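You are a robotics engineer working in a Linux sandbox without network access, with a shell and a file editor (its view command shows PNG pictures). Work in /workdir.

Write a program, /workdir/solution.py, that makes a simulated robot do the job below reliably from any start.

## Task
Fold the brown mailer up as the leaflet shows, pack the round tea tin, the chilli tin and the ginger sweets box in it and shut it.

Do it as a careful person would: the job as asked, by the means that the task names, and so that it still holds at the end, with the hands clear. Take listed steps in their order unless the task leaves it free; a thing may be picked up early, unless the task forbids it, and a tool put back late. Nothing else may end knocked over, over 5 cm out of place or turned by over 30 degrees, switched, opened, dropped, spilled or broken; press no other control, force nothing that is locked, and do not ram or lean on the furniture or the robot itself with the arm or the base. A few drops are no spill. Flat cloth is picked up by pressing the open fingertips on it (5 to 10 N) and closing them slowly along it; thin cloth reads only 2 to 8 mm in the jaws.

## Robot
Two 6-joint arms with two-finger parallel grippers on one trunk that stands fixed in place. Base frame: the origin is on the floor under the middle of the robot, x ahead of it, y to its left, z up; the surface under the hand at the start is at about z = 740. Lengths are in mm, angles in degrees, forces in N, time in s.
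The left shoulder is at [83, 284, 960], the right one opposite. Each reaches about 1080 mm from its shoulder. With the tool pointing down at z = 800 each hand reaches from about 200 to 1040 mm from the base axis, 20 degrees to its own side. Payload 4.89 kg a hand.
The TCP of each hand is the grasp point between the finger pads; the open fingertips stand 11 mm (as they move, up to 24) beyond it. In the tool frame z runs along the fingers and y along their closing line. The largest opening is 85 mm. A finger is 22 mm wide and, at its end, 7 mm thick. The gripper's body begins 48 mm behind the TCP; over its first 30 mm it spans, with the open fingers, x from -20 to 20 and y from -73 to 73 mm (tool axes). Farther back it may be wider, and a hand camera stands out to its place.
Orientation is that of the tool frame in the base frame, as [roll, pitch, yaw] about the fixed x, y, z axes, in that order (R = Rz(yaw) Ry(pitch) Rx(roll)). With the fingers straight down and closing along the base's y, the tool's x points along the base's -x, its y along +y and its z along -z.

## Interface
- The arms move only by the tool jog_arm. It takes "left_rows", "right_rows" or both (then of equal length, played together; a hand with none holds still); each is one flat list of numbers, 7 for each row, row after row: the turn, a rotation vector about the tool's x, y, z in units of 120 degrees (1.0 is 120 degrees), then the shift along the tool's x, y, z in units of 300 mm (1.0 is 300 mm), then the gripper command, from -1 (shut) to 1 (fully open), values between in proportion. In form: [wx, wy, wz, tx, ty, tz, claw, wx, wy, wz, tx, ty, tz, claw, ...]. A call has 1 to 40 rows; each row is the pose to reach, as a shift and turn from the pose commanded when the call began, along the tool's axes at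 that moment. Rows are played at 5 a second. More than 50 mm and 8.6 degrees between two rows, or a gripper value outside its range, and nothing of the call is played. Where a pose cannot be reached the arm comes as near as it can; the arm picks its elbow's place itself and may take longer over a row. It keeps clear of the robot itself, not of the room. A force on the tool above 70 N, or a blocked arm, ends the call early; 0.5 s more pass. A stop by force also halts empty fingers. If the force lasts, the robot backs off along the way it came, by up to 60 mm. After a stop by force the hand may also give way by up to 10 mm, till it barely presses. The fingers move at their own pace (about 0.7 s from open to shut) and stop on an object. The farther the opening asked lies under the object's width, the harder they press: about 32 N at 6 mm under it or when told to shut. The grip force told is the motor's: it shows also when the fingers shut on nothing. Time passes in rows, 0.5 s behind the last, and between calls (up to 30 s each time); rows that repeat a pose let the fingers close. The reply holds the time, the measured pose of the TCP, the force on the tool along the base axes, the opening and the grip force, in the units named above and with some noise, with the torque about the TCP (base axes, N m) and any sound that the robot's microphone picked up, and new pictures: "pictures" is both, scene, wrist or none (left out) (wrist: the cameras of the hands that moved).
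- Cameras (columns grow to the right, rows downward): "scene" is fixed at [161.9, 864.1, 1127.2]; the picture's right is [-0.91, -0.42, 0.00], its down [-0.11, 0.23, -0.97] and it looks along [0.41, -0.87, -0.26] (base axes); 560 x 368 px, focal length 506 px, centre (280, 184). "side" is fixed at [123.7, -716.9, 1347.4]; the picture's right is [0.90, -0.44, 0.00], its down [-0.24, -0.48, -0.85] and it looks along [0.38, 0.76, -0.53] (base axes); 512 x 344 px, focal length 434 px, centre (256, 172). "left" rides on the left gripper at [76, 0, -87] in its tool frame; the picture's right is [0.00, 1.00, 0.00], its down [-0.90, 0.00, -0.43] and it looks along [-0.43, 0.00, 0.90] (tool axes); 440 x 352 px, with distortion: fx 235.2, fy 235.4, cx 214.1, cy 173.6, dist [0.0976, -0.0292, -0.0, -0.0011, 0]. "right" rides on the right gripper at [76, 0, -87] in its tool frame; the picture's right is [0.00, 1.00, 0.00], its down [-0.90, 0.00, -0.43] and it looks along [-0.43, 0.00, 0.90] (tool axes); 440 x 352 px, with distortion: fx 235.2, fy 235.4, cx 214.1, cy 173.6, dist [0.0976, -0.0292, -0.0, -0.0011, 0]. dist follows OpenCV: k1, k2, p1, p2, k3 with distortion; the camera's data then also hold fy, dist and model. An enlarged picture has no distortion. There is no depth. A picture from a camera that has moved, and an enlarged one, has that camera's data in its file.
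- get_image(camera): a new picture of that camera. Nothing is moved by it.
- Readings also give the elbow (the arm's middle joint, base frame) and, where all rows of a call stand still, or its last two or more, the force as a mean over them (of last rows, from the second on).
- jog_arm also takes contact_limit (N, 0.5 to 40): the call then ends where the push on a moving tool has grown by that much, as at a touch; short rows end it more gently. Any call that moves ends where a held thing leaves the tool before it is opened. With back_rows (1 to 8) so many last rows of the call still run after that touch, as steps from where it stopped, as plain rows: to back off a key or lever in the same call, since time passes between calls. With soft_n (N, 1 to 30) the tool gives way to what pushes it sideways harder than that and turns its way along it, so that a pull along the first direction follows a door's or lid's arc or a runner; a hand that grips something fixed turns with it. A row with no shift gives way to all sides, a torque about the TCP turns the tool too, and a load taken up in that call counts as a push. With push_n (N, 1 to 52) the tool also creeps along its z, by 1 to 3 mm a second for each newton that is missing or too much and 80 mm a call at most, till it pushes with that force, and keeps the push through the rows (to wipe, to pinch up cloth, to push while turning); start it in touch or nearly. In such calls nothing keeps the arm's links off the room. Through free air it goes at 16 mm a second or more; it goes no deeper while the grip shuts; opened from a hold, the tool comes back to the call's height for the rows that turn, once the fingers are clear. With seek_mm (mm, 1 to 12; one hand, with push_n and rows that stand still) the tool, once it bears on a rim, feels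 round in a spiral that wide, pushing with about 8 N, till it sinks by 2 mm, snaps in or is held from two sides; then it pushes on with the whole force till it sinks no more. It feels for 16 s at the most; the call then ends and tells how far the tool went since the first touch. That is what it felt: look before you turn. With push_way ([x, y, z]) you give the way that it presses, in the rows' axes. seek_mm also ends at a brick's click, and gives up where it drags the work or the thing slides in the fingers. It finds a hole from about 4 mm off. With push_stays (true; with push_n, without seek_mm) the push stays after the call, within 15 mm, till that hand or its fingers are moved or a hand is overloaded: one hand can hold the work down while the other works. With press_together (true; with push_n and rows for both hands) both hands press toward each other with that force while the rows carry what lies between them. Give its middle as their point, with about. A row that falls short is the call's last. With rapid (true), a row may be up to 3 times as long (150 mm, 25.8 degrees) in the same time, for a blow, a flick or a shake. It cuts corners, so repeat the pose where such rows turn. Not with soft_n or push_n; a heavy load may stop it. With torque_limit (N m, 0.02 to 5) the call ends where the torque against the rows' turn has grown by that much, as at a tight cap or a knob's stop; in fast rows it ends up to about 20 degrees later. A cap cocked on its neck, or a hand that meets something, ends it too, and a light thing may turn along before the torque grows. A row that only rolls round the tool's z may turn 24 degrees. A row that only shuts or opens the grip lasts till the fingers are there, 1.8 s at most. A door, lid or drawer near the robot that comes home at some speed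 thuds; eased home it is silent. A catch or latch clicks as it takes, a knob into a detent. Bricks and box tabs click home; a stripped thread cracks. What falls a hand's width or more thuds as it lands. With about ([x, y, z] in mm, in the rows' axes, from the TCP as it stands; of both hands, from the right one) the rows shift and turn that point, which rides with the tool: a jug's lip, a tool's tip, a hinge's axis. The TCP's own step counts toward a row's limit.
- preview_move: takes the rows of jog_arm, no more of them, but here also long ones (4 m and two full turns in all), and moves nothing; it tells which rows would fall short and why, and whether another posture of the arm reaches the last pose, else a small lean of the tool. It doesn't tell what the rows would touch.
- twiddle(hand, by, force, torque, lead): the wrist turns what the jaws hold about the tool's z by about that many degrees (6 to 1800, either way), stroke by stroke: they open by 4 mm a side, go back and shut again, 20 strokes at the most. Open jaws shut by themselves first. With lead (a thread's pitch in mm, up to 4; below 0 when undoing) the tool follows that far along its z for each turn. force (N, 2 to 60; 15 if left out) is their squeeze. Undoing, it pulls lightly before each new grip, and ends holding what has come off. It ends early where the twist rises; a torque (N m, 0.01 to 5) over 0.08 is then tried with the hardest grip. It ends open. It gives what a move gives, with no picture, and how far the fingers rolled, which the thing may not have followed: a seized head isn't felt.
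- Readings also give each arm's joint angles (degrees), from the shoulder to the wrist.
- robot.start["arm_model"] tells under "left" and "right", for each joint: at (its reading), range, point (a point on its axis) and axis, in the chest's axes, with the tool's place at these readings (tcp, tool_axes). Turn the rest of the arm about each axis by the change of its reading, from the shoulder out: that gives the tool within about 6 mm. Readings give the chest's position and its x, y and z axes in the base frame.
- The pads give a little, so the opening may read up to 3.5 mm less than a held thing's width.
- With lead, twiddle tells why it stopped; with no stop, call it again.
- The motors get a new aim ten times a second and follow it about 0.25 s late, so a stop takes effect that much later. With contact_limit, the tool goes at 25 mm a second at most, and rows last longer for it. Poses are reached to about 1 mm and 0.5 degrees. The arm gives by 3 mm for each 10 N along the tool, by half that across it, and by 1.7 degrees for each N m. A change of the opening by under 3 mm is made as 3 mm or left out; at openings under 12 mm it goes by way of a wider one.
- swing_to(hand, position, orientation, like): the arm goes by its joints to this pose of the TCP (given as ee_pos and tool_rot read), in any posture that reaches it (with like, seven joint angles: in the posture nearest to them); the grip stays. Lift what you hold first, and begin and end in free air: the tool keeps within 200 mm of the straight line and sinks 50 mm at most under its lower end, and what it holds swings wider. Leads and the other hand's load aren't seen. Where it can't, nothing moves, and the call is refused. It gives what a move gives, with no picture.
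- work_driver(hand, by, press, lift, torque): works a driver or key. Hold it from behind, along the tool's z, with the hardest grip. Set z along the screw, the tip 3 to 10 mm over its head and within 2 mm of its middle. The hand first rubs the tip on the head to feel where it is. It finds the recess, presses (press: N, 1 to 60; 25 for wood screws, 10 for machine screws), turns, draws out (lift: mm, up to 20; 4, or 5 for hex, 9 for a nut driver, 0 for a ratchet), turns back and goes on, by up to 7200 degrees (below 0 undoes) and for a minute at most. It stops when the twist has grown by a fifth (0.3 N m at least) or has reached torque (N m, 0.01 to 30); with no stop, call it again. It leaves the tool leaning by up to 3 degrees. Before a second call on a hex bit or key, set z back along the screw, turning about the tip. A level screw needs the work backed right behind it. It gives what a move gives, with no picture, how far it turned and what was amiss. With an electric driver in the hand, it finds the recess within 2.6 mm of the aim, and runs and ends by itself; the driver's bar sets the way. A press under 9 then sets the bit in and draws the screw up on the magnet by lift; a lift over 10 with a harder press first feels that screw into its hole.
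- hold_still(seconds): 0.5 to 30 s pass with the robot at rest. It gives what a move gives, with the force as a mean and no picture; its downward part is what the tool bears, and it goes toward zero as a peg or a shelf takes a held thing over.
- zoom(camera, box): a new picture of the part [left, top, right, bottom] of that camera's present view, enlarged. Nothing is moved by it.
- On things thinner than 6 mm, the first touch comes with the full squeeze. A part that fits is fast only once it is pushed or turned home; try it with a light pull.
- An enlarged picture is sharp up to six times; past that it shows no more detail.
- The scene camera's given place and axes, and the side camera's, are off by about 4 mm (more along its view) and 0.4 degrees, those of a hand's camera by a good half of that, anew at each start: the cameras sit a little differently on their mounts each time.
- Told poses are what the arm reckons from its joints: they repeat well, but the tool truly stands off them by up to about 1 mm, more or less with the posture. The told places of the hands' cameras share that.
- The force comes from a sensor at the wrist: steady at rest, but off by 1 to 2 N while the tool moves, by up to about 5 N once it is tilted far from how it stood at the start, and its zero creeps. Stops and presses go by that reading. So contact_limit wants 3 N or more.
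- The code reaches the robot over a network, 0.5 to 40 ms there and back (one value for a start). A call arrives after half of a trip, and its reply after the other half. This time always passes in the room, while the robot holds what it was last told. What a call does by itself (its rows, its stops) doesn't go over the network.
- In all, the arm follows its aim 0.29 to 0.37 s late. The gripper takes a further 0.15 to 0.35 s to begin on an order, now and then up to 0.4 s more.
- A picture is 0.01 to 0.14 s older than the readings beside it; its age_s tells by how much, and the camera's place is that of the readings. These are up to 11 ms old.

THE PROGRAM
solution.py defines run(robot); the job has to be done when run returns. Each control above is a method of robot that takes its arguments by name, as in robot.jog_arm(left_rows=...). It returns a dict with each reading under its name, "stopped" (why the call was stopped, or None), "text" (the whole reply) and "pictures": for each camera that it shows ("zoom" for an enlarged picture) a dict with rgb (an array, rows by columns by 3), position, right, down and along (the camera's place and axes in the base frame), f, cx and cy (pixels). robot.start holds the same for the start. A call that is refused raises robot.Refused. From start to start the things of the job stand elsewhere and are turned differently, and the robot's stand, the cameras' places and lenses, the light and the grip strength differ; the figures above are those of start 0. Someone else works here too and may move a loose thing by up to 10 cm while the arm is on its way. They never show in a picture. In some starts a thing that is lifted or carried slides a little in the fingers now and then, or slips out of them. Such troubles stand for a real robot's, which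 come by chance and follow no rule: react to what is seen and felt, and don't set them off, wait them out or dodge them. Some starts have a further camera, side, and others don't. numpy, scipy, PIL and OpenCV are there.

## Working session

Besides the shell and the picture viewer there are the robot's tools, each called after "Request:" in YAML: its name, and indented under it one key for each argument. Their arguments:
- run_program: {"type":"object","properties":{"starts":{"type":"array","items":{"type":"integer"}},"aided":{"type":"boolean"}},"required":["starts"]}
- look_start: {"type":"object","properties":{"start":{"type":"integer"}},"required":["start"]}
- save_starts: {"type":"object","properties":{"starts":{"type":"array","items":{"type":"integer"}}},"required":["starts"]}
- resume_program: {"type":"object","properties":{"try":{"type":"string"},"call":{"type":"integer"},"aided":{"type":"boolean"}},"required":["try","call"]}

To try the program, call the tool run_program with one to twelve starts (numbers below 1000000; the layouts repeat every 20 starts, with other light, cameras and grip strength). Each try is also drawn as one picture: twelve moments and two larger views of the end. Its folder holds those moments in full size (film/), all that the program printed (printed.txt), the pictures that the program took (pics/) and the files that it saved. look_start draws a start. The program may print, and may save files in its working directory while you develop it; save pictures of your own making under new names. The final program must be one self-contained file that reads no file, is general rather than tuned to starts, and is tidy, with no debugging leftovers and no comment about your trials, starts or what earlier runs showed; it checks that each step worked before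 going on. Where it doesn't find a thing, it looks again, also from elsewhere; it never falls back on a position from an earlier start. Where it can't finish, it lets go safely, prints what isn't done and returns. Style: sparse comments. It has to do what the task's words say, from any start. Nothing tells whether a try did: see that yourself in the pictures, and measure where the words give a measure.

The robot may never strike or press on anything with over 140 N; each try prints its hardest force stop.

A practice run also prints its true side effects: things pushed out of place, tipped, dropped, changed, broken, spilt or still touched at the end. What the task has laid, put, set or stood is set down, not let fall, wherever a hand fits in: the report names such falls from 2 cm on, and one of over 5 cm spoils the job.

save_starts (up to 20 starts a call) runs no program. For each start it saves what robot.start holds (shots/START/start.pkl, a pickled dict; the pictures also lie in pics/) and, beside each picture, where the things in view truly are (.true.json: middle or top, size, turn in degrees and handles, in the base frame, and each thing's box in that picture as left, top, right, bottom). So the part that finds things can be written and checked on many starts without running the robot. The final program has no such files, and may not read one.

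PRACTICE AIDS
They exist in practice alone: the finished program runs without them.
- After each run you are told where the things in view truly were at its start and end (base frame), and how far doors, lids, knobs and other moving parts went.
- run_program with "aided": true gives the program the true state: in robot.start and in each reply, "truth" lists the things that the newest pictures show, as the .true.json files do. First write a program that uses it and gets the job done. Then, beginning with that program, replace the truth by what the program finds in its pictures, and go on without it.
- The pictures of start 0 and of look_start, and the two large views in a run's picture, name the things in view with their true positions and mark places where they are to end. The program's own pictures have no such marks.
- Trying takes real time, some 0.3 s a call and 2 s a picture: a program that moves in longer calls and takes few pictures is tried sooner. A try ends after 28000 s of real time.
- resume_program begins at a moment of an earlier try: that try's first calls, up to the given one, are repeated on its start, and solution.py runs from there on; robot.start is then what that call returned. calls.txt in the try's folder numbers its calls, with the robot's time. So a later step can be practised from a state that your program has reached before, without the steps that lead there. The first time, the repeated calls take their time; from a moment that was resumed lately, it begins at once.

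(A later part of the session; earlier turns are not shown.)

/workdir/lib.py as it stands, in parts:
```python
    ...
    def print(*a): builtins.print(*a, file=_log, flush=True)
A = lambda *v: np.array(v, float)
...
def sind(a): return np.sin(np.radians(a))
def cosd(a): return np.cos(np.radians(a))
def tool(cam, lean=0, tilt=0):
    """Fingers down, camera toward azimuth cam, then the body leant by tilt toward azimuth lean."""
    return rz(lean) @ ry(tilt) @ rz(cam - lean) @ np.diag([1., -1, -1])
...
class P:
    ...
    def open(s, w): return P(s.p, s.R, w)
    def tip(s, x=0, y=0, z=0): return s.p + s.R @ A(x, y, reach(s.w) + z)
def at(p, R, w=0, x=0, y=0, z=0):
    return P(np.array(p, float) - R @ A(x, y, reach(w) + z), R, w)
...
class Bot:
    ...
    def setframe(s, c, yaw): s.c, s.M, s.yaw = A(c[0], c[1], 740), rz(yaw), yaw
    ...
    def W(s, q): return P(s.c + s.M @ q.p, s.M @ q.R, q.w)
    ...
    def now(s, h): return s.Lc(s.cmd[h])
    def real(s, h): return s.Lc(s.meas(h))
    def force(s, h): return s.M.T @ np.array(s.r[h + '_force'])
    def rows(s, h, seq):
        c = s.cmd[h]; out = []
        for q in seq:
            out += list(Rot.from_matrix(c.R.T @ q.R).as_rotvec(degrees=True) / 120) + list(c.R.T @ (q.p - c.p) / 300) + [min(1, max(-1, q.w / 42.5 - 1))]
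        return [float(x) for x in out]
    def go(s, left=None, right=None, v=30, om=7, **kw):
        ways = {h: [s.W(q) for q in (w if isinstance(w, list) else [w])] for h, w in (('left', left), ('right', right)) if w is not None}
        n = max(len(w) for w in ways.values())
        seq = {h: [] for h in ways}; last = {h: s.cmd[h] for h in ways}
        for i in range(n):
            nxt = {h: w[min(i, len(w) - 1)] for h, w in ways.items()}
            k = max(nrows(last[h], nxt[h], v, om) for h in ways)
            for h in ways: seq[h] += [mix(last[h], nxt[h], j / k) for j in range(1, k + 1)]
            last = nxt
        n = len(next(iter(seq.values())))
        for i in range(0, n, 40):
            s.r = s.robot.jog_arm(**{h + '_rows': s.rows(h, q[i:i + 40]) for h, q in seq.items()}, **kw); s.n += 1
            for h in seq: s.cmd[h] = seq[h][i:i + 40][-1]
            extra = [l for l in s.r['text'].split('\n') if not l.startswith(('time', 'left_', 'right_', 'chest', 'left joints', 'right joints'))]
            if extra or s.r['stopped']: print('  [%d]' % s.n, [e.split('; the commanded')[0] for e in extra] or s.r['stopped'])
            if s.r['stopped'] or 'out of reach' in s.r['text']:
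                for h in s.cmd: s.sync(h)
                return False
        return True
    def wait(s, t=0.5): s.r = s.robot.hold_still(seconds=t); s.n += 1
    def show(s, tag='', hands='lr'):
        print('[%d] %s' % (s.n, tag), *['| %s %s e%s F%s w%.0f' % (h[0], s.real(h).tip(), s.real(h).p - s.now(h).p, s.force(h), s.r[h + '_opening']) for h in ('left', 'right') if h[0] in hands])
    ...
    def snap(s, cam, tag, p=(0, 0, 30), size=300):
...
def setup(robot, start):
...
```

```bash
cd /workdir; ./L; ./M 3 0.9
```

```text
/workdir/runs/010_start18
[3]  | l [4.8 -9.2 7.4] e[-0.2 0.6 10.6] F[-5.7 -7.8 27.9] w86 | r [34.5 -126.8 11.9] e[-0.5 -0.4 -0.1] F[-0.3 0.1 0.7] w0
[5] outer | l [4.9 -9.1 7.4] e[-0.1 0.7 10.6] F[-4.8 -7.4 27.3] w86 | r [34.5 -114.5 2.6] e[-0.4 -1.0 2.3] F[-0.2 -3.9 6.7] w0
[6] z 1.3 | r [34.7 -114.3 2.8] e[-0.3 -0.8 1.5] F[-0.1 -1.6 3.0] w0
[7] z 2.3 | r [35.0 -113.7 3.0] e[0.0 -0.3 0.7] F[-0.2 0.0 -0.3] w0
[8] z 3.3 | r [34.9 -113.7 3.1] e[-0.1 -0.4 -0.2] F[-0.3 -0.4 -0.1] w0
[9] z 5 | r [35.3 -113.2 5.3] e[0.3 -0.0 0.3] F[-0.3 -0.3 0.1] w0
[10] z 8 | r [35.2 -113.5 8.0] e[0.2 -0.7 -0.0] F[-0.0 -0.3 0.0] w0
[11] z 12 | r [34.6 -112.5 12.6] e[-0.4 -0.4 0.6] F[-0.4 -0.1 0.1] w0
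   <12 outer> box [0.0 0.0 1.0] yaw -0 tilt 0
   <14 outer> box [1.0 -0.0 1.0] yaw -0 tilt 0
[19] side | l [6.0 -7.1 7.5] e[1.0 2.6 10.5] F[-0.9 -1.7 25.3] w86 | r [35.1 -121.4 -0.1] e[0.0 -3.3 -0.4] F[-0.1 -8.1 2.3] w0
[20] z 1.3 | r [35.3 -121.3 0.2] e[0.2 -3.2 -1.1] F[-1.5 -6.9 -0.5] w0
[21] z 2.3 | r [35.6 -121.2 1.4] e[0.4 -3.0 -0.9] F[1.4 -7.7 -0.9] w0
[22] z 3.3 | r [35.4 -121.1 2.5] e[0.2 -3.0 -0.8] F[1.2 -7.6 -0.6] w0
[23] z 5 | r [35.3 -120.9 4.1] e[0.3 -2.9 -0.9] F[-0.6 -6.3 -1.2] w0
[24] z 8 | r [35.3 -120.5 6.2] e[0.2 -2.9 -1.8] F[1.3 -7.1 -1.5] w0
[25] z 12 | r [35.4 -120.2 10.9] e[0.3 -3.4 -1.1] F[1.1 -6.4 -2.1] w0
   <26 side> box [1.1 2.0 1.0] yaw 1 tilt 0, front 11
   <28 side> box [1.1 2.0 1.0] yaw 1 tilt 0
[33] inner | l [6.0 -6.8 7.5] e[1.0 2.9 10.5] F[-0.8 -1.1 24.9] w86 | r [34.7 -84.4 6.2] e[-0.3 -1.7 0.5] F[-2.3 -6.1 0.3] w51
[34] z 1.3 | r [34.8 -84.4 6.2] e[-0.2 -1.7 -0.5] F[-2.5 -5.6 0.8] w51
[35] z 2.3 | r [34.7 -84.2 6.9] e[-0.2 -1.6 -0.8] F[-2.7 -5.8 -1.0] w51
[36] z 3.3 | r [34.9 -84.2 8.2] e[-0.0 -1.6 -0.4] F[-2.4 -5.7 -1.4] w51
[37] z 5 | r [34.9 -84.0 9.7] e[-0.1 -1.6 -0.7] F[0.1 -5.9 -1.7] w51
[38] z 8 | r [34.8 -83.4 12.9] e[-0.2 -1.3 -0.5] F[0.8 -5.8 -2.1] w51
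[39] z 12 | r [34.9 -83.0 16.3] e[-0.1 -1.7 -1.0] F[0.2 -5.3 -2.9] w51
   <40 inner> box [1.1 3.0 1.0] yaw 1 tilt 0, front 10
   <42 inner> box [1.1 3.0 1.0] yaw 1 tilt 0
37.69301390647888
```

```bash
cd /workdir; cat > exp.py <<'E'
def run(robot):
    b = setup(robot, 18)
    t0 = time.time()
    H = lambda y, z, t=25: at((5, y, z), tool(90, 90, t), 85, x=11)
    F = lambda y, z: at((35, y, z), tool(-90), 0, x=-11)
    b.go(left=P((-200, 50, 200), tool(180), 85))
    b.go(left=[H(0, 150), H(0, 15)], right=[F(-120, 150), F(-120, 12)])
    b.go(left=H(0, -8), right=F(-118, 0), v=5); b.show()
    def arc(a):
        r = np.interp(a, [0, 25, 50], [53, 54, 58])
        return F(-54 - r * cosd(a) - 1.5 * sind(a), r * sind(a) - np.interp(a, [20, 70], [0, 8]))
    b.go(right=[arc(0)] * 2, v=3); b.show()
    for a0, a1 in ((0, 20), (20, 35), (35, 50), (50, 65)):
        b.go(right=[arc(a) for a in np.linspace(a0, a1, 6)] + [arc(a1)] * 2); b.show('a %s' % a1)
        b.snap('side', 'a%d' % a1, (50, -80, 20), 200)
    b.go(right=[F(-125, 30)]); b.show()
    b.snap('side', 'rel', (50, -80, 20), 200)
    b.go(left=[H(0, 15), H(35, 15, 35)]); b.go(left=H(35, -8, 35), v=5)
    def push(a, r=50):
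        if a < 80: return F(-54 - 58.7 * cosd(a) - 1.5 * sind(a), 58.7 * sind(a) - 9)
        return F(-54 - r * cosd(a) - 1.5 * sind(a), 1.5 + r * sind(a) - 1.5 * cosd(a))
    a0 = 30
    for a1 in (90, 105, 120, 130):
        b.go(right=[push(a) for a in np.arange(a0, a1, 6)] + [push(a1)] * 3); b.show('a %s' % a1)
        b.snap('side', 'a%d' % a1, (50, -80, 20), 200)
        a0 = max(a1 - 55, 10)
        b.go(right=[push(a) for a in np.arange(a1, a0, -8)] + [push(a0)]); b.show('back', 'r')
        b.snap('side', 'rel', (50, -80, 20), 200)
    b.wait(20)
    b.snap('side', 'rel', (50, -80, 20), 200)
    print(time.time() - t0)
E
```

```text
(no output)
```

Request:
run_program:
  starts: [18]
  aided: true

```text
start 18: the program ran to its end; ended at 69 s after 34 calls; force stops 0; side effects: parcel is still touched; picture: runs/011_start18/film.png
truly, at the start (base frame, mm): brown mailer middle [460.0, -147.0, 741.0], turned -88.0 degrees; round tea tin middle [468.0, 153.0, 751.0], turned 128.0 degrees; brown mailer inside top [464.0, -147.0, 743.0], turned -88.0 degrees; chilli tin middle [572.0, 208.0, 752.0], turned 128.0 degrees; ginger sweets box middle [619.0, 106.0, 750.0], turned -68.0 degrees; brown mailer right back ear middle [546.0, -253.0, 741.0], turned to 0.0 degrees (shut 90.0, open 0.0); brown mailer right lid wing middle [629.0, -240.0, 741.0], turned to 0.0 degrees (shut 90.0, open 0.0); brown mailer right outer wall middle [464.0, -265.0, 741.0], turned to -0.0 degrees (shut 90.0, open 0.0); brown mailer right wall top middle [465.0, -298.0, 741.0], turned to 0.0 degrees (shut 90.0, open 0.0); brown mailer right inner wall middle [467.0, -330.0, 741.0], turned to 0.0 degrees (shut 90.0, open 0.0); brown mailer back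 wall middle [543.0, -144.0, 741.0], turned to -0.0 degrees (shut 90.0, open 0.0); brown mailer lid middle [625.0, -141.0, 741.0], turned to -0.0 degrees (shut 90.0, open 0.0); brown mailer right front ear middle [382.0, -259.0, 741.0], turned to -0.0 degrees (shut 90.0, open 0.0); brown mailer tuck flap middle [703.0, -138.0, 741.0], turned to -0.0 degrees (shut 90.0, open 0.0); brown mailer front wall middle [377.0, -150.0, 741.0], turned to 0.0 degrees (shut 90.0, open 0.0); mailer leaflet middle [864.0, -226.0, 873.0], turned -85.0 degrees
truly, at the end (base frame, mm): brown mailer middle [463.0, -148.0, 741.0], turned -87.0 degrees; round tea tin middle [468.0, 153.0, 751.0], turned 128.0 degrees; brown mailer inside top [467.0, -148.0, 743.0], turned -87.0 degrees; chilli tin middle [572.0, 208.0, 752.0], turned 128.0 degrees; ginger sweets box middle [619.0, 106.0, 750.0], turned -68.0 degrees; brown mailer back wall middle [547.0, -144.0, 741.0], turned to 0.0 degrees (shut 90.0, open 0.0); brown mailer front wall middle [380.0, -152.0, 742.0], turned to 0.0 degrees (shut 90.0, open 0.0); brown mailer right front ear middle [386.0, -260.0, 742.0], turned to 0.0 degrees (shut 90.0, open 0.0); brown mailer right back ear middle [550.0, -253.0, 742.0], turned to 0.0 degrees (shut 90.0, open 0.0); brown mailer right outer wall middle [468.0, -266.0, 742.0], turned to 0.6 degrees (shut 90.0, open 0.0); brown mailer left back ear middle [540.0, -36.0, 742.0], turned to 0.1 degrees (shut 90.0, open 0.0); brown mailer left outer wall middle [458.0, -30.0, 742.0], turned to 0.0 degrees (shut 90.0, open 0.0); brown mailer lid middle [628.0, -141.0, 742.0], turned to -0.0 degrees (shut 90.0, open 0.0); brown mailer right wall top middle [470.0, -299.0, 742.0], turned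 to -0.0 degrees (shut 90.0, open 0.0); brown mailer left front ear middle [376.0, -43.0, 742.0], turned to 0.0 degrees (shut 90.0, open 0.0); brown mailer left wall top middle [456.0, 3.0, 742.0], turned to -0.0 degrees (shut 90.0, open 0.0)
truly, parts that move: brown mailer right back ear turns from 90 (shut) to 0 (open) degrees: 0 at the start, 0 to 0 on the way, 0 at the end; brown mailer right lid wing turns from 90 (shut) to 0 (open) degrees: 0 at the start, 0 to 0 on the way, 0 at the end; brown mailer right outer wall turns from 90 (shut) to 0 (open) degrees: -0 at the start, -0 to 0.7 on the way, 0.6 at the end; brown mailer right wall top turns from 90 (shut) to 0 (open) degrees: 0 at the start, 0 to 0 on the way, -0 at the end; brown mailer right inner wall turns from 90 (shut) to 0 (open) degrees: 0 at the start, 0 to 0 on the way, 0 at the end; brown mailer back wall turns from 90 (shut) to 0 (open) degrees: -0 at the start, -0 to -0 on the way, 0 at the end; brown mailer lid turns from 90 (shut) to 0 (open) degrees: -0 at the start, -0 to -0 on the way, -0 at the end; brown mailer right front ear turns from 90 (shut) to 0 (open) degrees: -0 at the start, -0 to -0 on the way, 0 at the end
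```

```bash
cd /workdir; ./L; ./M 4 0.7
```

```text
/workdir/runs/011_start18
[3]  | l [5.3 -9.7 7.4] e[0.3 0.1 10.6] F[-5.8 -7.8 27.1] w86 | r [34.8 -129.6 0.2] e[-0.2 -0.7 0.2] F[-0.2 0.0 0.5] w0
[4]  | l [6.4 -7.8 7.8] e[1.4 1.9 10.8] F[-1.0 -2.7 24.9] w86 | r [35.1 -121.4 0.1] e[0.1 -3.2 0.1] F[0.3 -8.6 2.0] w0
[5] a 20 | l [6.3 -7.7 7.7] e[1.4 2.0 10.7] F[-0.8 -2.5 24.8] w86 | r [34.8 -116.3 18.3] e[-0.2 -0.3 -0.1] F[-0.3 0.0 0.0] w0
   <6 a20> box [1.1 2.0 1.0] yaw 1 tilt 0, Router 1
[7] a 35 | l [6.3 -7.7 7.7] e[1.4 2.0 10.7] F[-0.7 -2.4 24.9] w86 | r [34.7 -111.8 29.7] e[-0.3 -0.5 0.2] F[-0.0 -0.2 0.1] w0
   <8 a35> box [1.1 2.0 1.0] yaw 1 tilt 0, Router 1
[9] a 50 | l [6.4 -7.6 7.7] e[1.4 2.1 10.7] F[-0.6 -2.6 24.8] w86 | r [34.8 -103.9 40.1] e[-0.2 -0.5 0.4] F[-0.2 0.0 0.1] w0
   <10 a50> box [1.1 2.0 1.0] yaw 1 tilt 0, Router 1
[11] a 65 | l [6.4 -7.6 7.7] e[1.4 2.1 10.7] F[-0.5 -2.6 25.1] w86 | r [35.0 -91.5 45.4] e[0.0 -0.7 -0.0] F[-0.6 -0.5 0.5] w0
   <12 a65> box [1.1 2.0 1.0] yaw 1 tilt 0, Router 1
[13]  | l [6.4 -7.6 7.7] e[1.4 2.1 10.7] F[-1.0 -2.0 24.7] w86 | r [35.2 -136.1 29.7] e[0.2 -0.2 -0.3] F[0.0 0.4 0.6] w0
   <14 rel> box [1.1 2.0 1.0] yaw 1 tilt 0, Router 1
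[17] a 90 | l [5.1 26.4 9.1] e[0.1 0.2 10.7] F[-4.2 -7.6 27.8] w86 | r [35.1 -67.5 52.0] e[0.1 -1.0 0.5] F[0.1 -0.9 0.1] w0
   <18 a90> box [1.1 2.0 1.0] yaw 1 tilt 0, Router 1
[19] back | r [34.6 -114.5 25.0] e[-0.4 -0.6 0.3] F[0.1 -0.0 0.8] w0
   <20 rel> box [1.1 2.0 1.0] yaw 1 tilt 0, Router 1
[21] a 105 | l [5.3 26.6 9.1] e[0.3 0.4 10.7] F[-3.7 -7.2 27.7] w86 | r [34.3 -53.7 50.4] e[-0.7 -0.3 0.2] F[-0.4 -0.3 0.3] w0
   <22 a105> box [1.1 2.0 1.0] yaw 1 tilt 0, Router 1
[23] back | r [34.8 -104.0 36.3] e[-0.2 -0.2 0.3] F[-0.2 0.0 0.6] w0
   <24 rel> box [1.1 2.0 1.0] yaw 1 tilt 0, Router 1
[25] a 120 | l [5.4 26.8 9.1] e[0.4 0.6 10.7] F[-3.3 -6.6 27.4] w86 | r [35.2 -41.8 45.8] e[0.2 -0.6 0.2] F[0.1 0.4 0.1] w0
   <26 a120> box [1.1 3.0 1.0] yaw 1 tilt 0, Router 1
[27] back | r [34.8 -91.6 44.2] e[-0.2 -0.5 -0.0] F[0.2 -0.1 0.2] w0
   <28 rel> box [1.1 3.0 1.0] yaw 1 tilt 0, Router 1
[29] a 130 | l [5.5 26.9 9.1] e[0.5 0.7 10.7] F[-2.6 -6.0 27.4] w86 | r [35.0 -34.3 40.8] e[-0.0 -0.4 -0.0] F[0.3 -0.4 -0.2] w0
   <30 a130> box [1.1 3.0 1.0] yaw 1 tilt 0, Router 1
[31] back | r [34.8 -81.8 48.1] e[-0.2 -0.3 0.4] F[-0.2 0.0 -0.1] w0
   <32 rel> box [1.1 3.0 1.0] yaw 1 tilt 0, Router 1
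   <34 rel> box [1.1 3.0 1.0] yaw 1 tilt 0, Router 1
39.809266567230225
```

```bash
cd /workdir; cat > exp.py <<'E'
def run(robot):
    b = setup(robot, 18)
    def probe(tag, xy, R, w, z0=0):
        pts = [(x, y) for x in (-11, 11) for y in (-w / 2 - 6.5, w / 2 + 6.5)]
        x, y = min(pts, key=lambda p: (R @ A(p[0], p[1], 0))[2])
        F = lambda z: at((xy[0], xy[1], z + z0), R, w, x=x, y=y)
        b.go(right=[F(25)] * 3 + [F(4)] * 3)
        b.go(right=F(-8), v=1, contact_limit=3)
        z1 = b.real('right').open(w).tip(x, y)[2]
        f0 = b.force('right')
        b.go(right=[b.now('right') + A(0, 0, -2)] * 3)
        print(tag, 'corner z %.2f' % z1, 'pressed %.2f' % b.real('right').open(w).tip(x, y)[2], b.force('right') - f0)
        b.go(right=F(25))
    xy = (190, 130)
    b.go(right=P((190, 130, 150), tool(-90), 0))
    probe('vert', xy, tool(-90), 0)
    probe('card', (120, 0), tool(-90), 0)
    for t in (10, 25, 45): probe('about x %d' % t, xy, tool(-90, 0, t), 0)
    for t in (25, 45): probe('about y %d' % t, xy, tool(-90, 90, t), 0)
    probe('open vert', xy, tool(-90), 85)
    probe('half vert', xy, tool(-90), 40)
    for t in (10, 25): probe('open about x %d' % t, xy, tool(-90, 0, t), 40)
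    b.go(right=P((190, 130, 150), tool(-90), 0))
    # reach limits near the robot
    b.setframe((0, 0), -90)
    for h, y0 in (('right', 150), ('right', 300), ('left', 100)):
        for cam, lean, tilt in ((-90, 0, 0), (0, 0, 0), (180, 0, 0), (0, -90, 20), (0, -90, 40), (180, 0, 45), (-90, 0, 45)):
            if h == 'left' and lean == 0: cam, lean = 180 - cam, 180
            a = at((y0, 500, 0), tool(cam, lean, tilt), 0)
            seq = [b.W(a + A(0, 0, 150))] + [b.W(a + A(0, -10 * i, 0)) for i in range(39)]
            r = robot.preview_move(**{h + '_rows': b.rows(h, seq)})
            print(h, y0, cam, lean, tilt, r['text'][:230].replace('\n', ' '))
E
sed -i 's/            if extra or s.r\[.stopped.\]: print/            if (extra or s.r["stopped"]) and "as was asked" not in s.r["text"]: print/' lib.py
```

```text
(no output)
```

Request:
run_program:
  starts: [18]

```text
start 18: the program ran to its end; ended at 73 s after 67 calls; force stops 0; side effects: none; picture: runs/012_start18/film.png
truly, at the start (base frame, mm): brown mailer middle [460.0, -147.0, 741.0], turned -88.0 degrees; round tea tin middle [468.0, 153.0, 751.0], turned 128.0 degrees; brown mailer inside top [464.0, -147.0, 743.0], turned -88.0 degrees; chilli tin middle [572.0, 208.0, 752.0], turned 128.0 degrees; ginger sweets box middle [619.0, 106.0, 750.0], turned -68.0 degrees; brown mailer right back ear middle [546.0, -253.0, 741.0], turned to 0.0 degrees (shut 90.0, open 0.0); brown mailer right lid wing middle [629.0, -240.0, 741.0], turned to 0.0 degrees (shut 90.0, open 0.0); brown mailer right outer wall middle [464.0, -265.0, 741.0], turned to -0.0 degrees (shut 90.0, open 0.0); brown mailer right wall top middle [465.0, -298.0, 741.0], turned to 0.0 degrees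 (shut 90.0, open 0.0); brown mailer right inner wall middle [467.0, -330.0, 741.0], turned to 0.0 degrees (shut 90.0, open 0.0); brown mailer back wall middle [543.0, -144.0, 741.0], turned to -0.0 degrees (shut 90.0, open 0.0); brown mailer lid middle [625.0, -141.0, 741.0], turned to -0.0 degrees (shut 90.0, open 0.0); brown mailer right front ear middle [382.0, -259.0, 741.0], turned to -0.0 degrees (shut 90.0, open 0.0); brown mailer tuck flap middle [703.0, -138.0, 741.0], turned to -0.0 degrees (shut 90.0, open 0.0); brown mailer front wall middle [377.0, -150.0, 741.0], turned to 0.0 degrees (shut 90.0, open 0.0); mailer leaflet middle [864.0, -226.0, 873.0], turned -85.0 degrees
truly, at the end (base frame, mm): brown mailer middle [460.0, -147.0, 742.0], turned -88.0 degrees; round tea tin middle [468.0, 153.0, 751.0], turned 128.0 degrees; brown mailer inside top [464.0, -147.0, 743.0], turned -88.0 degrees; chilli tin middle [572.0, 208.0, 752.0], turned 128.0 degrees; ginger sweets box middle [619.0, 106.0, 750.0], turned -68.0 degrees; brown mailer right back ear middle [546.0, -253.0, 742.0], turned to 0.0 degrees (shut 90.0, open 0.0); brown mailer right lid wing middle [629.0, -240.0, 742.0], turned to -0.0 degrees (shut 90.0, open 0.0); brown mailer right inner wall middle [467.0, -330.0, 742.0], turned to 0.0 degrees (shut 90.0, open 0.0); brown mailer right wall top middle [465.0, -298.0, 742.0], turned to 0.0 degrees (shut 90.0, open 0.0); brown mailer right outer wall middle [464.0, -265.0, 742.0], turned to 0.0 degrees (shut 90.0, open 0.0); brown mailer lid middle [625.0, -141.0, 742.0], turned to 0.0 degrees (shut 90.0, open 0.0); brown mailer back wall middle [543.0, -144.0, 742.0], turned to -0.0 degrees (shut 90.0, open 0.0); brown mailer tuck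 flap middle [703.0, -138.0, 742.0], turned to -0.0 degrees (shut 90.0, open 0.0); brown mailer right front ear middle [382.0, -259.0, 742.0], turned to 0.0 degrees (shut 90.0, open 0.0); tea towel middle [544.0, -579.0, 760.0], its own corners [[547.0, -574.0, 741.0], [464.0, -477.0, 744.0], [607.0, -537.0, 741.0], [531.0, -739.0, 741.0]], 27% lying open; mailer leaflet middle [864.0, -226.0, 873.0], turned -85.0 degrees
truly, parts that move: brown mailer right back ear turns from 90 (shut) to 0 (open) degrees: 0 at the start, 0 to 0 on the way, 0 at the end; brown mailer right lid wing turns from 90 (shut) to 0 (open) degrees: 0 at the start, 0 to 0 on the way, -0 at the end; brown mailer right outer wall turns from 90 (shut) to 0 (open) degrees: -0 at the start, -0 to -0 on the way, 0 at the end; brown mailer right wall top turns from 90 (shut) to 0 (open) degrees: 0 at the start, 0 to 0 on the way, 0 at the end; brown mailer right inner wall turns from 90 (shut) to 0 (open) degrees: 0 at the start, 0 to 0 on the way, 0 at the end; brown mailer back wall turns from 90 (shut) to 0 (open) degrees: -0 at the start, -0 to -0 on the way, -0 at the end; brown mailer lid turns from 90 (shut) to 0 (open) degrees: -0 at the start, -0 to -0 on the way, 0 at the end; brown mailer right front ear turns from 90 (shut) to 0 (open) degrees: -0 at the start, -0 to -0 on the way, 0 at the end
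```

```bash
cd /workdir; ./L
```

```text
/workdir/runs/012_start18
vert corner z -0.27 pressed -0.27 [-0.5 -1.4 4.4]
card corner z 2.93 pressed 2.81 [0.6 -1.3 4.9]
about x 10 corner z -0.39 pressed -0.39 [-0.5 -0.8 4.5]
about x 25 corner z -0.94 pressed -1.03 [0.0 -1.7 4.5]
about x 45 corner z -1.11 pressed -1.27 [-0.4 -1.4 5.8]
about y 25 corner z 0.08 pressed -0.02 [0.8 -1.2 5.6]
about y 45 corner z 0.08 pressed 0.00 [-0.1 -1.5 5.4]
open vert corner z 2.78 pressed 2.12 [0.4 -1.0 3.2]
half vert corner z 0.34 pressed 0.24 [0.4 -1.0 4.0]
open about x 10 corner z -0.20 pressed -0.36 [-0.5 -1.0 4.5]
open about x 25 corner z -0.43 pressed -0.80 [1.3 -0.8 3.8]
right 150 -90 0 0 right hand would fall short: row 35, 36, 37, 38, 39, 40 (row 35: the arm would meet the robot's body; short by 9.0 mm and 0.0 degrees; no clear posture reaches the last pose from here)
right 150 0 0 0 right hand would fall short: row 32, 33, 34, 35, 36, 37, 38, 39, 40 (row 32: the arm would meet the robot's body; short by 4.0 mm and 0.0 degrees; no clear posture reaches the last pose from here)
right 150 180 0 0 right hand would fall short: row 32, 33, 34, 35, 36, 37, 38, 39, 40 (row 32: the arm would meet the robot's body; short by 4.0 mm and 0.0 degrees; no clear posture reaches the last pose from here)
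right 150 0 -90 20 right hand would fall short: row 28, 29, 30, 31, 32, 33, 34, 35, 36, 37, 38, 39, 40 (row 28: the arm would meet the robot's body; short by 10.0 mm and 0.0 degrees; no clear posture reaches the last pose from here)
right 150 0 -90 40 right hand would fall short: row 24, 25, 26, 27, 28, 29, 30, 31, 32, 33, 34, 35, 36, 37, 38, 39, 40 (row 24: the arm would meet the robot's body; short by 5.0 mm and 0.0 degrees; no clear posture reaches the last pose from here)
right 150 180 0 45 right hand would fall short: row 20, 21, 22, 23, 24, 25, 26, 27, 28, 29, 30, 31, 32, 33, 34, 35, 36, 37, 38, 39, 40 (row 20: the arm would meet the robot's body; short by 9.0 mm and 0.0 degrees; no clear posture reaches the last p
right 150 -90 0 45 right hand would fall short: row 20, 21, 22, 23, 24, 25, 26, 27, 28, 29, 30, 31, 32, 33, 34, 35, 36, 37, 38, 39, 40 (row 20: the arm would meet the robot's body; short by 9.0 mm and 0.0 degrees; no clear posture reaches the last p
right 300 -90 0 0 right hand would fall short: row 22, 23, 24, 25, 26, 27, 28, 29, 30, 31, 32, 33, 34, 35, 36, 37, 38, 39, 40 (row 22: the arm would meet the robot's body; short by 8.0 mm and 0.0 degrees; no clear posture reaches the last pose from
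right 300 0 0 0 right hand would fall short: row 22, 23, 24, 25, 26, 27, 28, 29, 30, 31, 32, 33, 34, 35, 36, 37, 38, 39, 40 (row 22: the arm would meet the robot's body; short by 8.0 mm and 0.0 degrees; no clear posture reaches the last pose from
right 300 180 0 0 right hand would fall short: row 22, 23, 24, 25, 26, 27, 28, 29, 30, 31, 32, 33, 34, 35, 36, 37, 38, 39, 40 (row 22: the arm would meet the robot's body; short by 8.0 mm and 0.0 degrees; no clear posture reaches the last pose from
right 300 0 -90 20 right hand would fall short: row 12, 13, 14, 15, 16, 17, 18, 19, 20, 21, 22, 23, 24, 25, 26, 27, 28, 29, 30, 31, 32, 33, 34, 35, 36, 37, 38, 39, 40 (row 12: the arm would meet the robot's body; short by 5.0 mm and 0.0 degrees; no 
right 300 0 -90 40 right hand would fall short: row 5, 6, 7, 8, 9, 10, 11, 12, 13, 14, 15, 16, 17, 18, 19, 20, 21, 22, 23, 24, 25, 26, 27, 28, 29, 30, 31, 32, 33, 34, 35, 36, 37, 38, 39, 40 (row 5: the arm would meet the robot's body; short by 5.0 m
right 300 180 0 45 right hand would fall short: row 21, 22, 23, 24, 25, 26, 27, 28, 29, 30, 31, 32, 33, 34, 35, 36, 37, 38, 39, 40 (row 21: the arm would meet the robot's body; short by 10.0 mm and 0.0 degrees; no clear posture reaches the last pose
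right 300 -90 0 45 right hand would fall short: row 21, 22, 23, 24, 25, 26, 27, 28, 29, 30, 31, 32, 33, 34, 35, 36, 37, 38, 39, 40 (row 21: the arm would meet the robot's body; short by 10.0 mm and 0.0 degrees; no clear posture reaches the last pose
left 100 270 180 0 left hand would fall short: row 35, 36, 37, 38, 39, 40 (row 35: the arm would meet the robot's body; short by 8.0 mm and 0.0 degrees; no clear posture reaches the last pose from here)
left 100 180 180 0 left hand would fall short: row 29, 30, 31, 32, 33, 34, 35, 36, 37, 38, 39, 40 (row 29: the arm would meet the robot's body; short by 6.0 mm and 0.0 degrees; no clear posture reaches the last pose from here)
left 100 0 180 0 left hand would fall short: row 29, 30, 31, 32, 33, 34, 35, 36, 37, 38, 39, 40 (row 29: the arm would meet the robot's body; short by 6.0 mm and 0.0 degrees; no clear posture reaches the last pose from here)
left 100 0 -90 20 left hand would fall short: row 27, 28, 29, 30, 31, 32, 33, 34, 35, 36, 37, 38, 39, 40 (row 27: the arm would meet the robot's body; short by 11.0 mm and 0.0 degrees; no clear posture reaches the last pose from here)
left 100 0 -90 40 left hand would fall short: row 24, 25, 26, 27, 28, 29, 30, 31, 32, 33, 34, 35, 36, 37, 38, 39, 40 (row 24: the arm would meet the robot's body; short by 10.0 mm and 0.0 degrees; no clear posture reaches the last pose from here)
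left 100 0 180 45 left hand would fall short: row 29, 30, 31, 32, 33, 34, 35, 36, 37, 38, 39, 40 (row 29: the arm would meet the robot's body; short by 9.0 mm and 0.0 degrees; no clear posture reaches the last pose from here)
left 100 270 180 45 left hand would fall short: row 34, 35, 36, 37, 38, 39, 40 (row 34: the arm would meet the robot's body; short by 4.0 mm and 0.0 degrees; no clear posture reaches the last pose from here)
```

```bash
cd /workdir; cat > exp.py <<'E'
def run(robot):
    b = setup(robot, 18)
    t0 = time.time()
    H = lambda y, z, t=25: at((15, y, z), tool(90, 90, t), 85, x=11)
    F = lambda y, z: at((25, y, z), tool(-90), 0, x=-11)
    b.go(left=P((-200, 50, 200), tool(180), 85))
    b.go(left=[H(5, 150), H(5, 15)], right=[F(-120, 150), F(-120, 12)])
    b.go(left=H(5, -11), right=F(-118, -1), v=5); b.show()
    def arc(a):
        return F(-54 + 3 - 52 * cosd(a) - 1.0 * sind(a), 1.5 + 52 * sind(a) - np.interp(a, [0, 10], [2.5, 0]))
    b.go(right=[arc(0)] * 2, v=3); b.show()
    for a0, a1 in ((0, 8), (8, 16), (16, 24), (24, 35), (35, 50), (50, 65)):
        b.go(right=[arc(a) for a in np.linspace(a0, a1, 6)] + [arc(a1)] * 2); b.show('a %s' % a1)
        b.snap('side', 'a%d' % a1, (50, -80, 20), 200)
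    b.go(right=[F(-90, 65), F(-125, 50)]); b.show()
    b.snap('side', 'rel', (50, -80, 20), 200)
    if b.truth['brown mailer front wall']['now'] < 15: return
    b.go(left=[H(5, 15), H(35, 15, 35)], right=F(-125, 15)); b.go(left=H(35, -8, 35), v=5)
    def push(a, r=50):
        if a < 80: return F(-52 - 58.7 * cosd(a) - 1.5 * sind(a), 58.7 * sind(a) - 9)
        return F(-52 - r * cosd(a) - 1.5 * sind(a), 1.5 + r * sind(a) - 1.5 * cosd(a))
    a0 = 30
    for a1 in (90, 105, 120, 130):
        b.go(right=[push(a) for a in np.arange(a0, a1, 6)] + [push(a1)] * 3); b.show('a %s' % a1)
        b.snap('side', 'a%d' % a1, (50, -80, 20), 200)
        a0 = max(a1 - 55, 10)
        b.go(right=[push(a) for a in np.arange(a1, a0, -8)] + [push(a0)]); b.show('back', 'r')
        b.snap('side', 'rel', (50, -80, 20), 200)
    b.wait(20)
    b.snap('side', 'rel', (50, -80, 20), 200)
    print(time.time() - t0)
E
```

```text
(no output)
```

Request:
run_program:
  starts: [18]
  aided: true

```text
start 18: the program ran to its end; ended at 26 s after 18 calls; force stops 2, the hardest at 70 N; side effects: parcel is still touched; picture: runs/013_start18/film.png
truly, at the start (base frame, mm): brown mailer middle [460.0, -147.0, 741.0], turned -88.0 degrees; round tea tin middle [468.0, 153.0, 751.0], turned 128.0 degrees; brown mailer inside top [464.0, -147.0, 743.0], turned -88.0 degrees; chilli tin middle [572.0, 208.0, 752.0], turned 128.0 degrees; ginger sweets box middle [619.0, 106.0, 750.0], turned -68.0 degrees; brown mailer right back ear middle [546.0, -253.0, 741.0], turned to 0.0 degrees (shut 90.0, open 0.0); brown mailer right lid wing middle [629.0, -240.0, 741.0], turned to 0.0 degrees (shut 90.0, open 0.0); brown mailer right outer wall middle [464.0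, -265.0, 741.0], turned to -0.0 degrees (shut 90.0, open 0.0); brown mailer right wall top middle [465.0, -298.0, 741.0], turned to 0.0 degrees (shut 90.0, open 0.0); brown mailer right inner wall middle [467.0, -330.0, 741.0], turned to 0.0 degrees (shut 90.0, open 0.0); brown mailer back wall middle [543.0, -144.0, 741.0], turned to -0.0 degrees (shut 90.0, open 0.0); brown mailer lid middle [625.0, -141.0, 741.0], turned to -0.0 degrees (shut 90.0, open 0.0); brown mailer right front ear middle [382.0, -259.0, 741.0], turned to -0.0 degrees (shut 90.0, open 0.0); brown mailer tuck flap middle [703.0, -138.0, 741.0], turned to -0.0 degrees (shut 90.0, open 0.0); brown mailer front wall middle [377.0, -150.0, 741.0], turned to 0.0 degrees (shut 90.0, open 0.0); mailer leaflet middle [864.0, -226.0, 873.0], turned -85.0 degrees
truly, at the end (base frame, mm): brown mailer middle [467.0, -147.0, 741.0], turned -87.0 degrees; round tea tin middle [468.0, 153.0, 751.0], turned 128.0 degrees; brown mailer inside top [471.0, -147.0, 743.0], turned -87.0 degrees; chilli tin middle [572.0, 208.0, 752.0], turned 128.0 degrees; ginger sweets box middle [619.0, 106.0, 750.0], turned -68.0 degrees; brown mailer front wall middle [384.0, -151.0, 742.0], turned to 0.3 degrees (shut 90.0, open 0.0); brown mailer back wall middle [550.0, -143.0, 742.0], turned to 0.0 degrees (shut 90.0, open 0.0); brown mailer right outer wall middle [472.0, -265.0, 742.0], turned to 0.2 degrees (shut 90.0, open 0.0); brown mailer right front ear middle [390.0, -260.0, 742.0], turned to 0.0 degrees (shut 90.0, open 0.0); brown mailer right back ear middle [554.0, -252.0, 742.0], turned to 0.0 degrees (shut 90.0, open 0.0); brown mailer left outer wall middle [461.0, -29.0, 742.0], turned to 0.0 degrees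 (shut 90.0, open 0.0); brown mailer right wall top middle [474.0, -298.0, 742.0], turned to -0.0 degrees (shut 90.0, open 0.0); brown mailer left front ear middle [380.0, -43.0, 742.0], turned to 0.0 degrees (shut 90.0, open 0.0); brown mailer left back ear middle [544.0, -35.0, 742.0], turned to 0.1 degrees (shut 90.0, open 0.0); brown mailer left wall top middle [460.0, 3.0, 742.0], turned to -0.0 degrees (shut 90.0, open 0.0); brown mailer right inner wall middle [475.0, -330.0, 742.0], turned to -0.0 degrees (shut 90.0, open 0.0)
truly, parts that move: brown mailer right back ear turns from 90 (shut) to 0 (open) degrees: 0 at the start, 0 to 0 on the way, 0 at the end; brown mailer right lid wing turns from 90 (shut) to 0 (open) degrees: 0 at the start, 0 to 0 on the way, 0 at the end; brown mailer right outer wall turns from 90 (shut) to 0 (open) degrees: -0 at the start, -0 to 0.3 on the way, 0.2 at the end; brown mailer right wall top turns from 90 (shut) to 0 (open) degrees: 0 at the start, 0 to 0 on the way, -0 at the end; brown mailer right inner wall turns from 90 (shut) to 0 (open) degrees: 0 at the start, 0 to 0 on the way, -0 at the end; brown mailer back wall turns from 90 (shut) to 0 (open) degrees: -0 at the start, -0 to -0 on the way, 0 at the end; brown mailer lid turns from 90 (shut) to 0 (open) degrees: -0 at the start, -0 to -0 on the way, -0 at the end; brown mailer right front ear turns from 90 (shut) to 0 (open) degrees: -0 at the start, -0 to -0 on the way, 0 at the end
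```

```bash
cd /workdir; ./L; ./M 4 0.7
```

```text
/workdir/runs/013_start18
[3]  | l [15.2 -4.3 7.4] e[0.2 0.6 13.6] F[-7.0 -9.4 33.4] w86 | r [25.1 -129.9 -0.1] e[0.1 -0.9 0.9] F[0.0 -1.9 2.9] w0
  [4] ['stops so far: 1, the hardest at 70 N', 'stopped in row 6 (left hand): the force on the tool passed its limit at 70 N (the readings are from after the stop)']
[4]  | l [15.8 -2.2 8.1] e[0.0 0.0 0.0] F[1.2 0.1 0.9] w85 | r [25.0 -121.8 -0.0] e[0.0 0.0 0.0] F[0.5 0.2 3.8] w0
  [5] ['stops so far: 2, the hardest at 70 N', 'stopped in row 3 (right hand): the force on the tool passed its limit at 70 N (the readings are from after the stop)']
[5] a 8 | l [16.2 -3.1 8.1] e[0.0 0.0 0.0] F[1.0 -0.4 -0.1] w85 | r [25.6 -118.7 0.1] e[0.0 0.0 0.0] F[-0.3 -0.3 0.9] w0
   <6 a8> box [0.2 5.0 1.0] yaw 1 tilt 0
  [7] ['stops so far: 2, the hardest at 70 N']
[7] a 16 | l [16.2 -3.0 8.2] e[0.0 0.1 0.1] F[0.9 -0.6 -0.7] w85 | r [25.5 -112.5 16.1] e[0.5 -0.2 0.2] F[0.0 0.3 -0.3] w0
   <8 a16> box [0.3 7.0 1.0] yaw 1 tilt 0
  [9] ['stops so far: 2, the hardest at 70 N']
[9] a 24 | l [16.2 -3.0 8.2] e[0.0 0.1 0.1] F[1.1 -0.4 -0.5] w85 | r [25.4 -110.2 22.0] e[0.3 -0.2 -0.7] F[0.2 0.2 0.1] w0
   <10 a24> box [0.3 7.0 1.0] yaw 1 tilt 0
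  [11] ['stops so far: 2, the hardest at 70 N']
[11] a 35 | l [16.2 -3.0 8.2] e[0.0 0.1 0.1] F[1.2 -0.6 -0.7] w85 | r [25.5 -105.7 30.7] e[0.4 -0.4 -0.7] F[-0.5 -0.3 -0.3] w0
   <12 a35> box [0.3 7.0 1.0] yaw 1 tilt 0
  [13] ['stops so far: 2, the hardest at 70 N']
[13] a 50 | l [16.2 -3.0 8.2] e[0.0 0.1 0.1] F[0.9 -0.5 -0.4] w85 | r [24.6 -96.0 41.5] e[-0.4 0.3 0.1] F[-0.1 0.1 -0.1] w0
   <14 a50> box [0.3 7.0 1.0] yaw 1 tilt 0
  [15] ['stops so far: 2, the hardest at 70 N']
[15] a 65 | l [16.2 -3.0 8.2] e[0.0 0.1 0.1] F[0.8 -0.5 -0.6] w85 | r [25.5 -84.5 48.4] e[0.5 0.5 -0.3] F[-0.6 -0.4 0.0] w0
   <16 a65> box [0.3 7.0 1.0] yaw 1 tilt 0
  [17] ['stops so far: 2, the hardest at 70 N']
[17]  | l [16.3 -3.2 8.2] e[0.1 -0.0 0.1] F[1.1 -0.6 -0.2] w85 | r [24.5 -136.0 50.1] e[-0.5 0.0 0.1] F[0.1 -0.2 0.0] w0
   <18 rel> box [0.3 7.0 1.0] yaw 1 tilt 0
```

```bash
cd /workdir; sed -i "s/'left joints', 'right joints'))/'left joints', 'right joints', 'stops so far'))/" lib.py
cat > exp.py <<'E'
def run(robot):
    b = setup(robot, 18)
    t0 = time.time()
    H = lambda z: at((20, -10, z), tool(180, 180, 25), 75, x=11)
    F = lambda x, z, y=-78: at((x, y, z), tool(0), 0, x=-11)
    b.go(left=[H(150), H(15)], right=[F(145, 150), F(145, 12)])
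    b.go(left=H(-4), right=F(140, 0.2), v=5); b.show()
    def arc(a, x0=85, r=47, y=-78): return F(x0 + r * cosd(a), 0.2 + (r + 2) * sind(a), y)
    b.go(right=[arc(0)] * 2, v=3); b.show()
    for a0, a1 in ((0, 8), (8, 16), (16, 24), (24, 35), (35, 50), (50, 65)):
        b.go(right=[arc(a) for a in np.linspace(a0, a1, 4)] + [arc(a1)] * 3); b.show('a %s' % a1)
        b.snap('side', 'a%d' % a1, (100, -80, 20), 150)
    b.go(right=[F(110, 60), F(145, 50)]); b.show()
    b.snap('side', 'rel', (100, -80, 20), 150)
    if b.truth['brown mailer right front ear']['now'] > 15:
        def push(a, r=42):
            if a < 80: return F(85 + 49.7 * cosd(a) + 1.5 * sind(a), 49.7 * sind(a) - 9)
            return F(85 + r * cosd(a) + 1.5 * sind(a), 1.5 + r * sind(a) - 1.5 * cosd(a))
        b.go(right=F(145, 15))
        a0 = 30
        for a1 in (90, 110, 130):
            b.go(right=[push(a) for a in np.arange(a0, a1, 6)] + [push(a1)] * 3); b.show('a %s' % a1)
            b.snap('side', 'a%d' % a1, (100, -80, 20), 150)
            a0 = max(a1 - 55, 10)
            b.go(right=[push(a) for a in np.arange(a1, a0, -8)] + [push(a0)]); b.show('back', 'r')
            b.snap('side', 'rel', (100, -80, 20), 150)
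        b.wait(20)
        b.snap('side', 'rel', (100, -80, 20), 150)
    b.go(right=[F(220, 60), F(220, 12, 0)]); b.go(right=F(218, 0.2, 0), v=5)
    arc2 = lambda a: arc(a, 88, 120, 0)
    b.go(right=[arc2(0)] * 2, v=3); b.show()
    for a0, a1 in ((0, 8), (8, 16), (16, 24), (24, 35), (35, 50)):
        b.go(right=[arc2(a) for a in np.linspace(a0, a1, 4)] + [arc2(a1)] * 3); b.show('a %s' % a1)
        b.snap('side', 'a%d' % a1, (160, 0, 20), 200)
    b.go(right=[F(170, 130, 0), F(230, 130, 0)])
    b.snap('side', 'rel', (160, 0, 20), 200)
    print(time.time() - t0)
E
```

```text
(no output)
```

Request:
run_program:
  starts: [18]
  aided: true

```text
start 18: the program ran to its end; ended at 81 s after 47 calls; force stops 0; side effects: parcel is still touched; picture: runs/014_start18/film.png
truly, at the start (base frame, mm): brown mailer middle [460.0, -147.0, 741.0], turned -88.0 degrees; round tea tin middle [468.0, 153.0, 751.0], turned 128.0 degrees; brown mailer inside top [464.0, -147.0, 743.0], turned -88.0 degrees; chilli tin middle [572.0, 208.0, 752.0], turned 128.0 degrees; ginger sweets box middle [619.0, 106.0, 750.0], turned -68.0 degrees; brown mailer right back ear middle [546.0, -253.0, 741.0], turned to 0.0 degrees (shut 90.0, open 0.0); brown mailer right lid wing middle [629.0, -240.0, 741.0], turned to 0.0 degrees (shut 90.0, open 0.0); brown mailer right outer wall middle [464.0, -265.0, 741.0], turned to -0.0 degrees (shut 90.0, open 0.0); brown mailer right wall top middle [465.0, -298.0, 741.0], turned to 0.0 degrees (shut 90.0, open 0.0); brown mailer right inner wall middle [467.0, -330.0, 741.0], turned to 0.0 degrees (shut 90.0, open 0.0); brown mailer back wall middle [543.0, -144.0, 741.0], turned to -0.0 degrees (shut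 90.0, open 0.0); brown mailer lid middle [625.0, -141.0, 741.0], turned to -0.0 degrees (shut 90.0, open 0.0); brown mailer right front ear middle [382.0, -259.0, 741.0], turned to -0.0 degrees (shut 90.0, open 0.0); brown mailer tuck flap middle [703.0, -138.0, 741.0], turned to -0.0 degrees (shut 90.0, open 0.0); brown mailer front wall middle [377.0, -150.0, 741.0], turned to 0.0 degrees (shut 90.0, open 0.0); mailer leaflet middle [864.0, -226.0, 873.0], turned -85.0 degrees
truly, at the end (base frame, mm): brown mailer middle [461.0, -147.0, 741.0], turned -88.0 degrees; round tea tin middle [468.0, 153.0, 751.0], turned 128.0 degrees; brown mailer inside top [465.0, -146.0, 743.0], turned -88.0 degrees; chilli tin middle [572.0, 208.0, 752.0], turned 128.0 degrees; ginger sweets box middle [619.0, 106.0, 750.0], turned -68.0 degrees; brown mailer front wall middle [377.0, -149.0, 741.0], turned to 0.0 degrees (shut 90.0, open 0.0); brown mailer right outer wall middle [464.0, -265.0, 742.0], turned to 0.7 degrees (shut 90.0, open 0.0); brown mailer back wall middle [544.0, -144.0, 741.0], turned to 0.0 degrees (shut 90.0, open 0.0); brown mailer right front ear middle [382.0, -243.0, 763.0], turned to 66.9 degrees (shut 90.0, open 0.0); brown mailer right back ear middle [546.0, -253.0, 742.0], turned to 0.0 degrees (shut 90.0, open 0.0); brown mailer right wall top middle [465.0, -297.0, 742.0], turned to -0.6 degrees (shut 90.0, open 0.0); brown mailer left outer wall middle [457.0, -29.0, 742.0], turned to 0.0 degrees (shut 90.0, open 0.0); brown mailer left front ear middle [375.0, -41.0, 742.0], turned to 0.0 degrees (shut 90.0, open 0.0); brown mailer right inner wall middle [467.0, -330.0, 742.0], turned to -0.7 degrees (shut 90.0, open 0.0); brown mailer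 left back ear middle [539.0, -35.0, 742.0], turned to 0.0 degrees (shut 90.0, open 0.0); brown mailer left wall top middle [456.0, 4.0, 742.0], turned to -0.0 degrees (shut 90.0, open 0.0)
truly, parts that move: brown mailer right back ear turns from 90 (shut) to 0 (open) degrees: 0 at the start, 0 to 0 on the way, 0 at the end; brown mailer right lid wing turns from 90 (shut) to 0 (open) degrees: 0 at the start, 0 to 0 on the way, 0 at the end; brown mailer right outer wall turns from 90 (shut) to 0 (open) degrees: -0 at the start, -0 to 13 on the way, 0.7 at the end; brown mailer right wall top turns from 90 (shut) to 0 (open) degrees: 0 at the start, -0.6 to 11 on the way, -0.6 at the end; brown mailer right inner wall turns from 90 (shut) to 0 (open) degrees: 0 at the start, -0.7 to 10.2 on the way, -0.7 at the end; brown mailer back wall turns from 90 (shut) to 0 (open) degrees: -0 at the start, -0 to -0 on the way, 0 at the end; brown mailer lid turns from 90 (shut) to 0 (open) degrees: -0 at the start, -0 to -0 on the way, -0 at the end; brown mailer right front ear turns from 90 (shut) to 0 (open) degrees: -0 at the start, -0 to 128.7 on the way, 66.9 at the end
```

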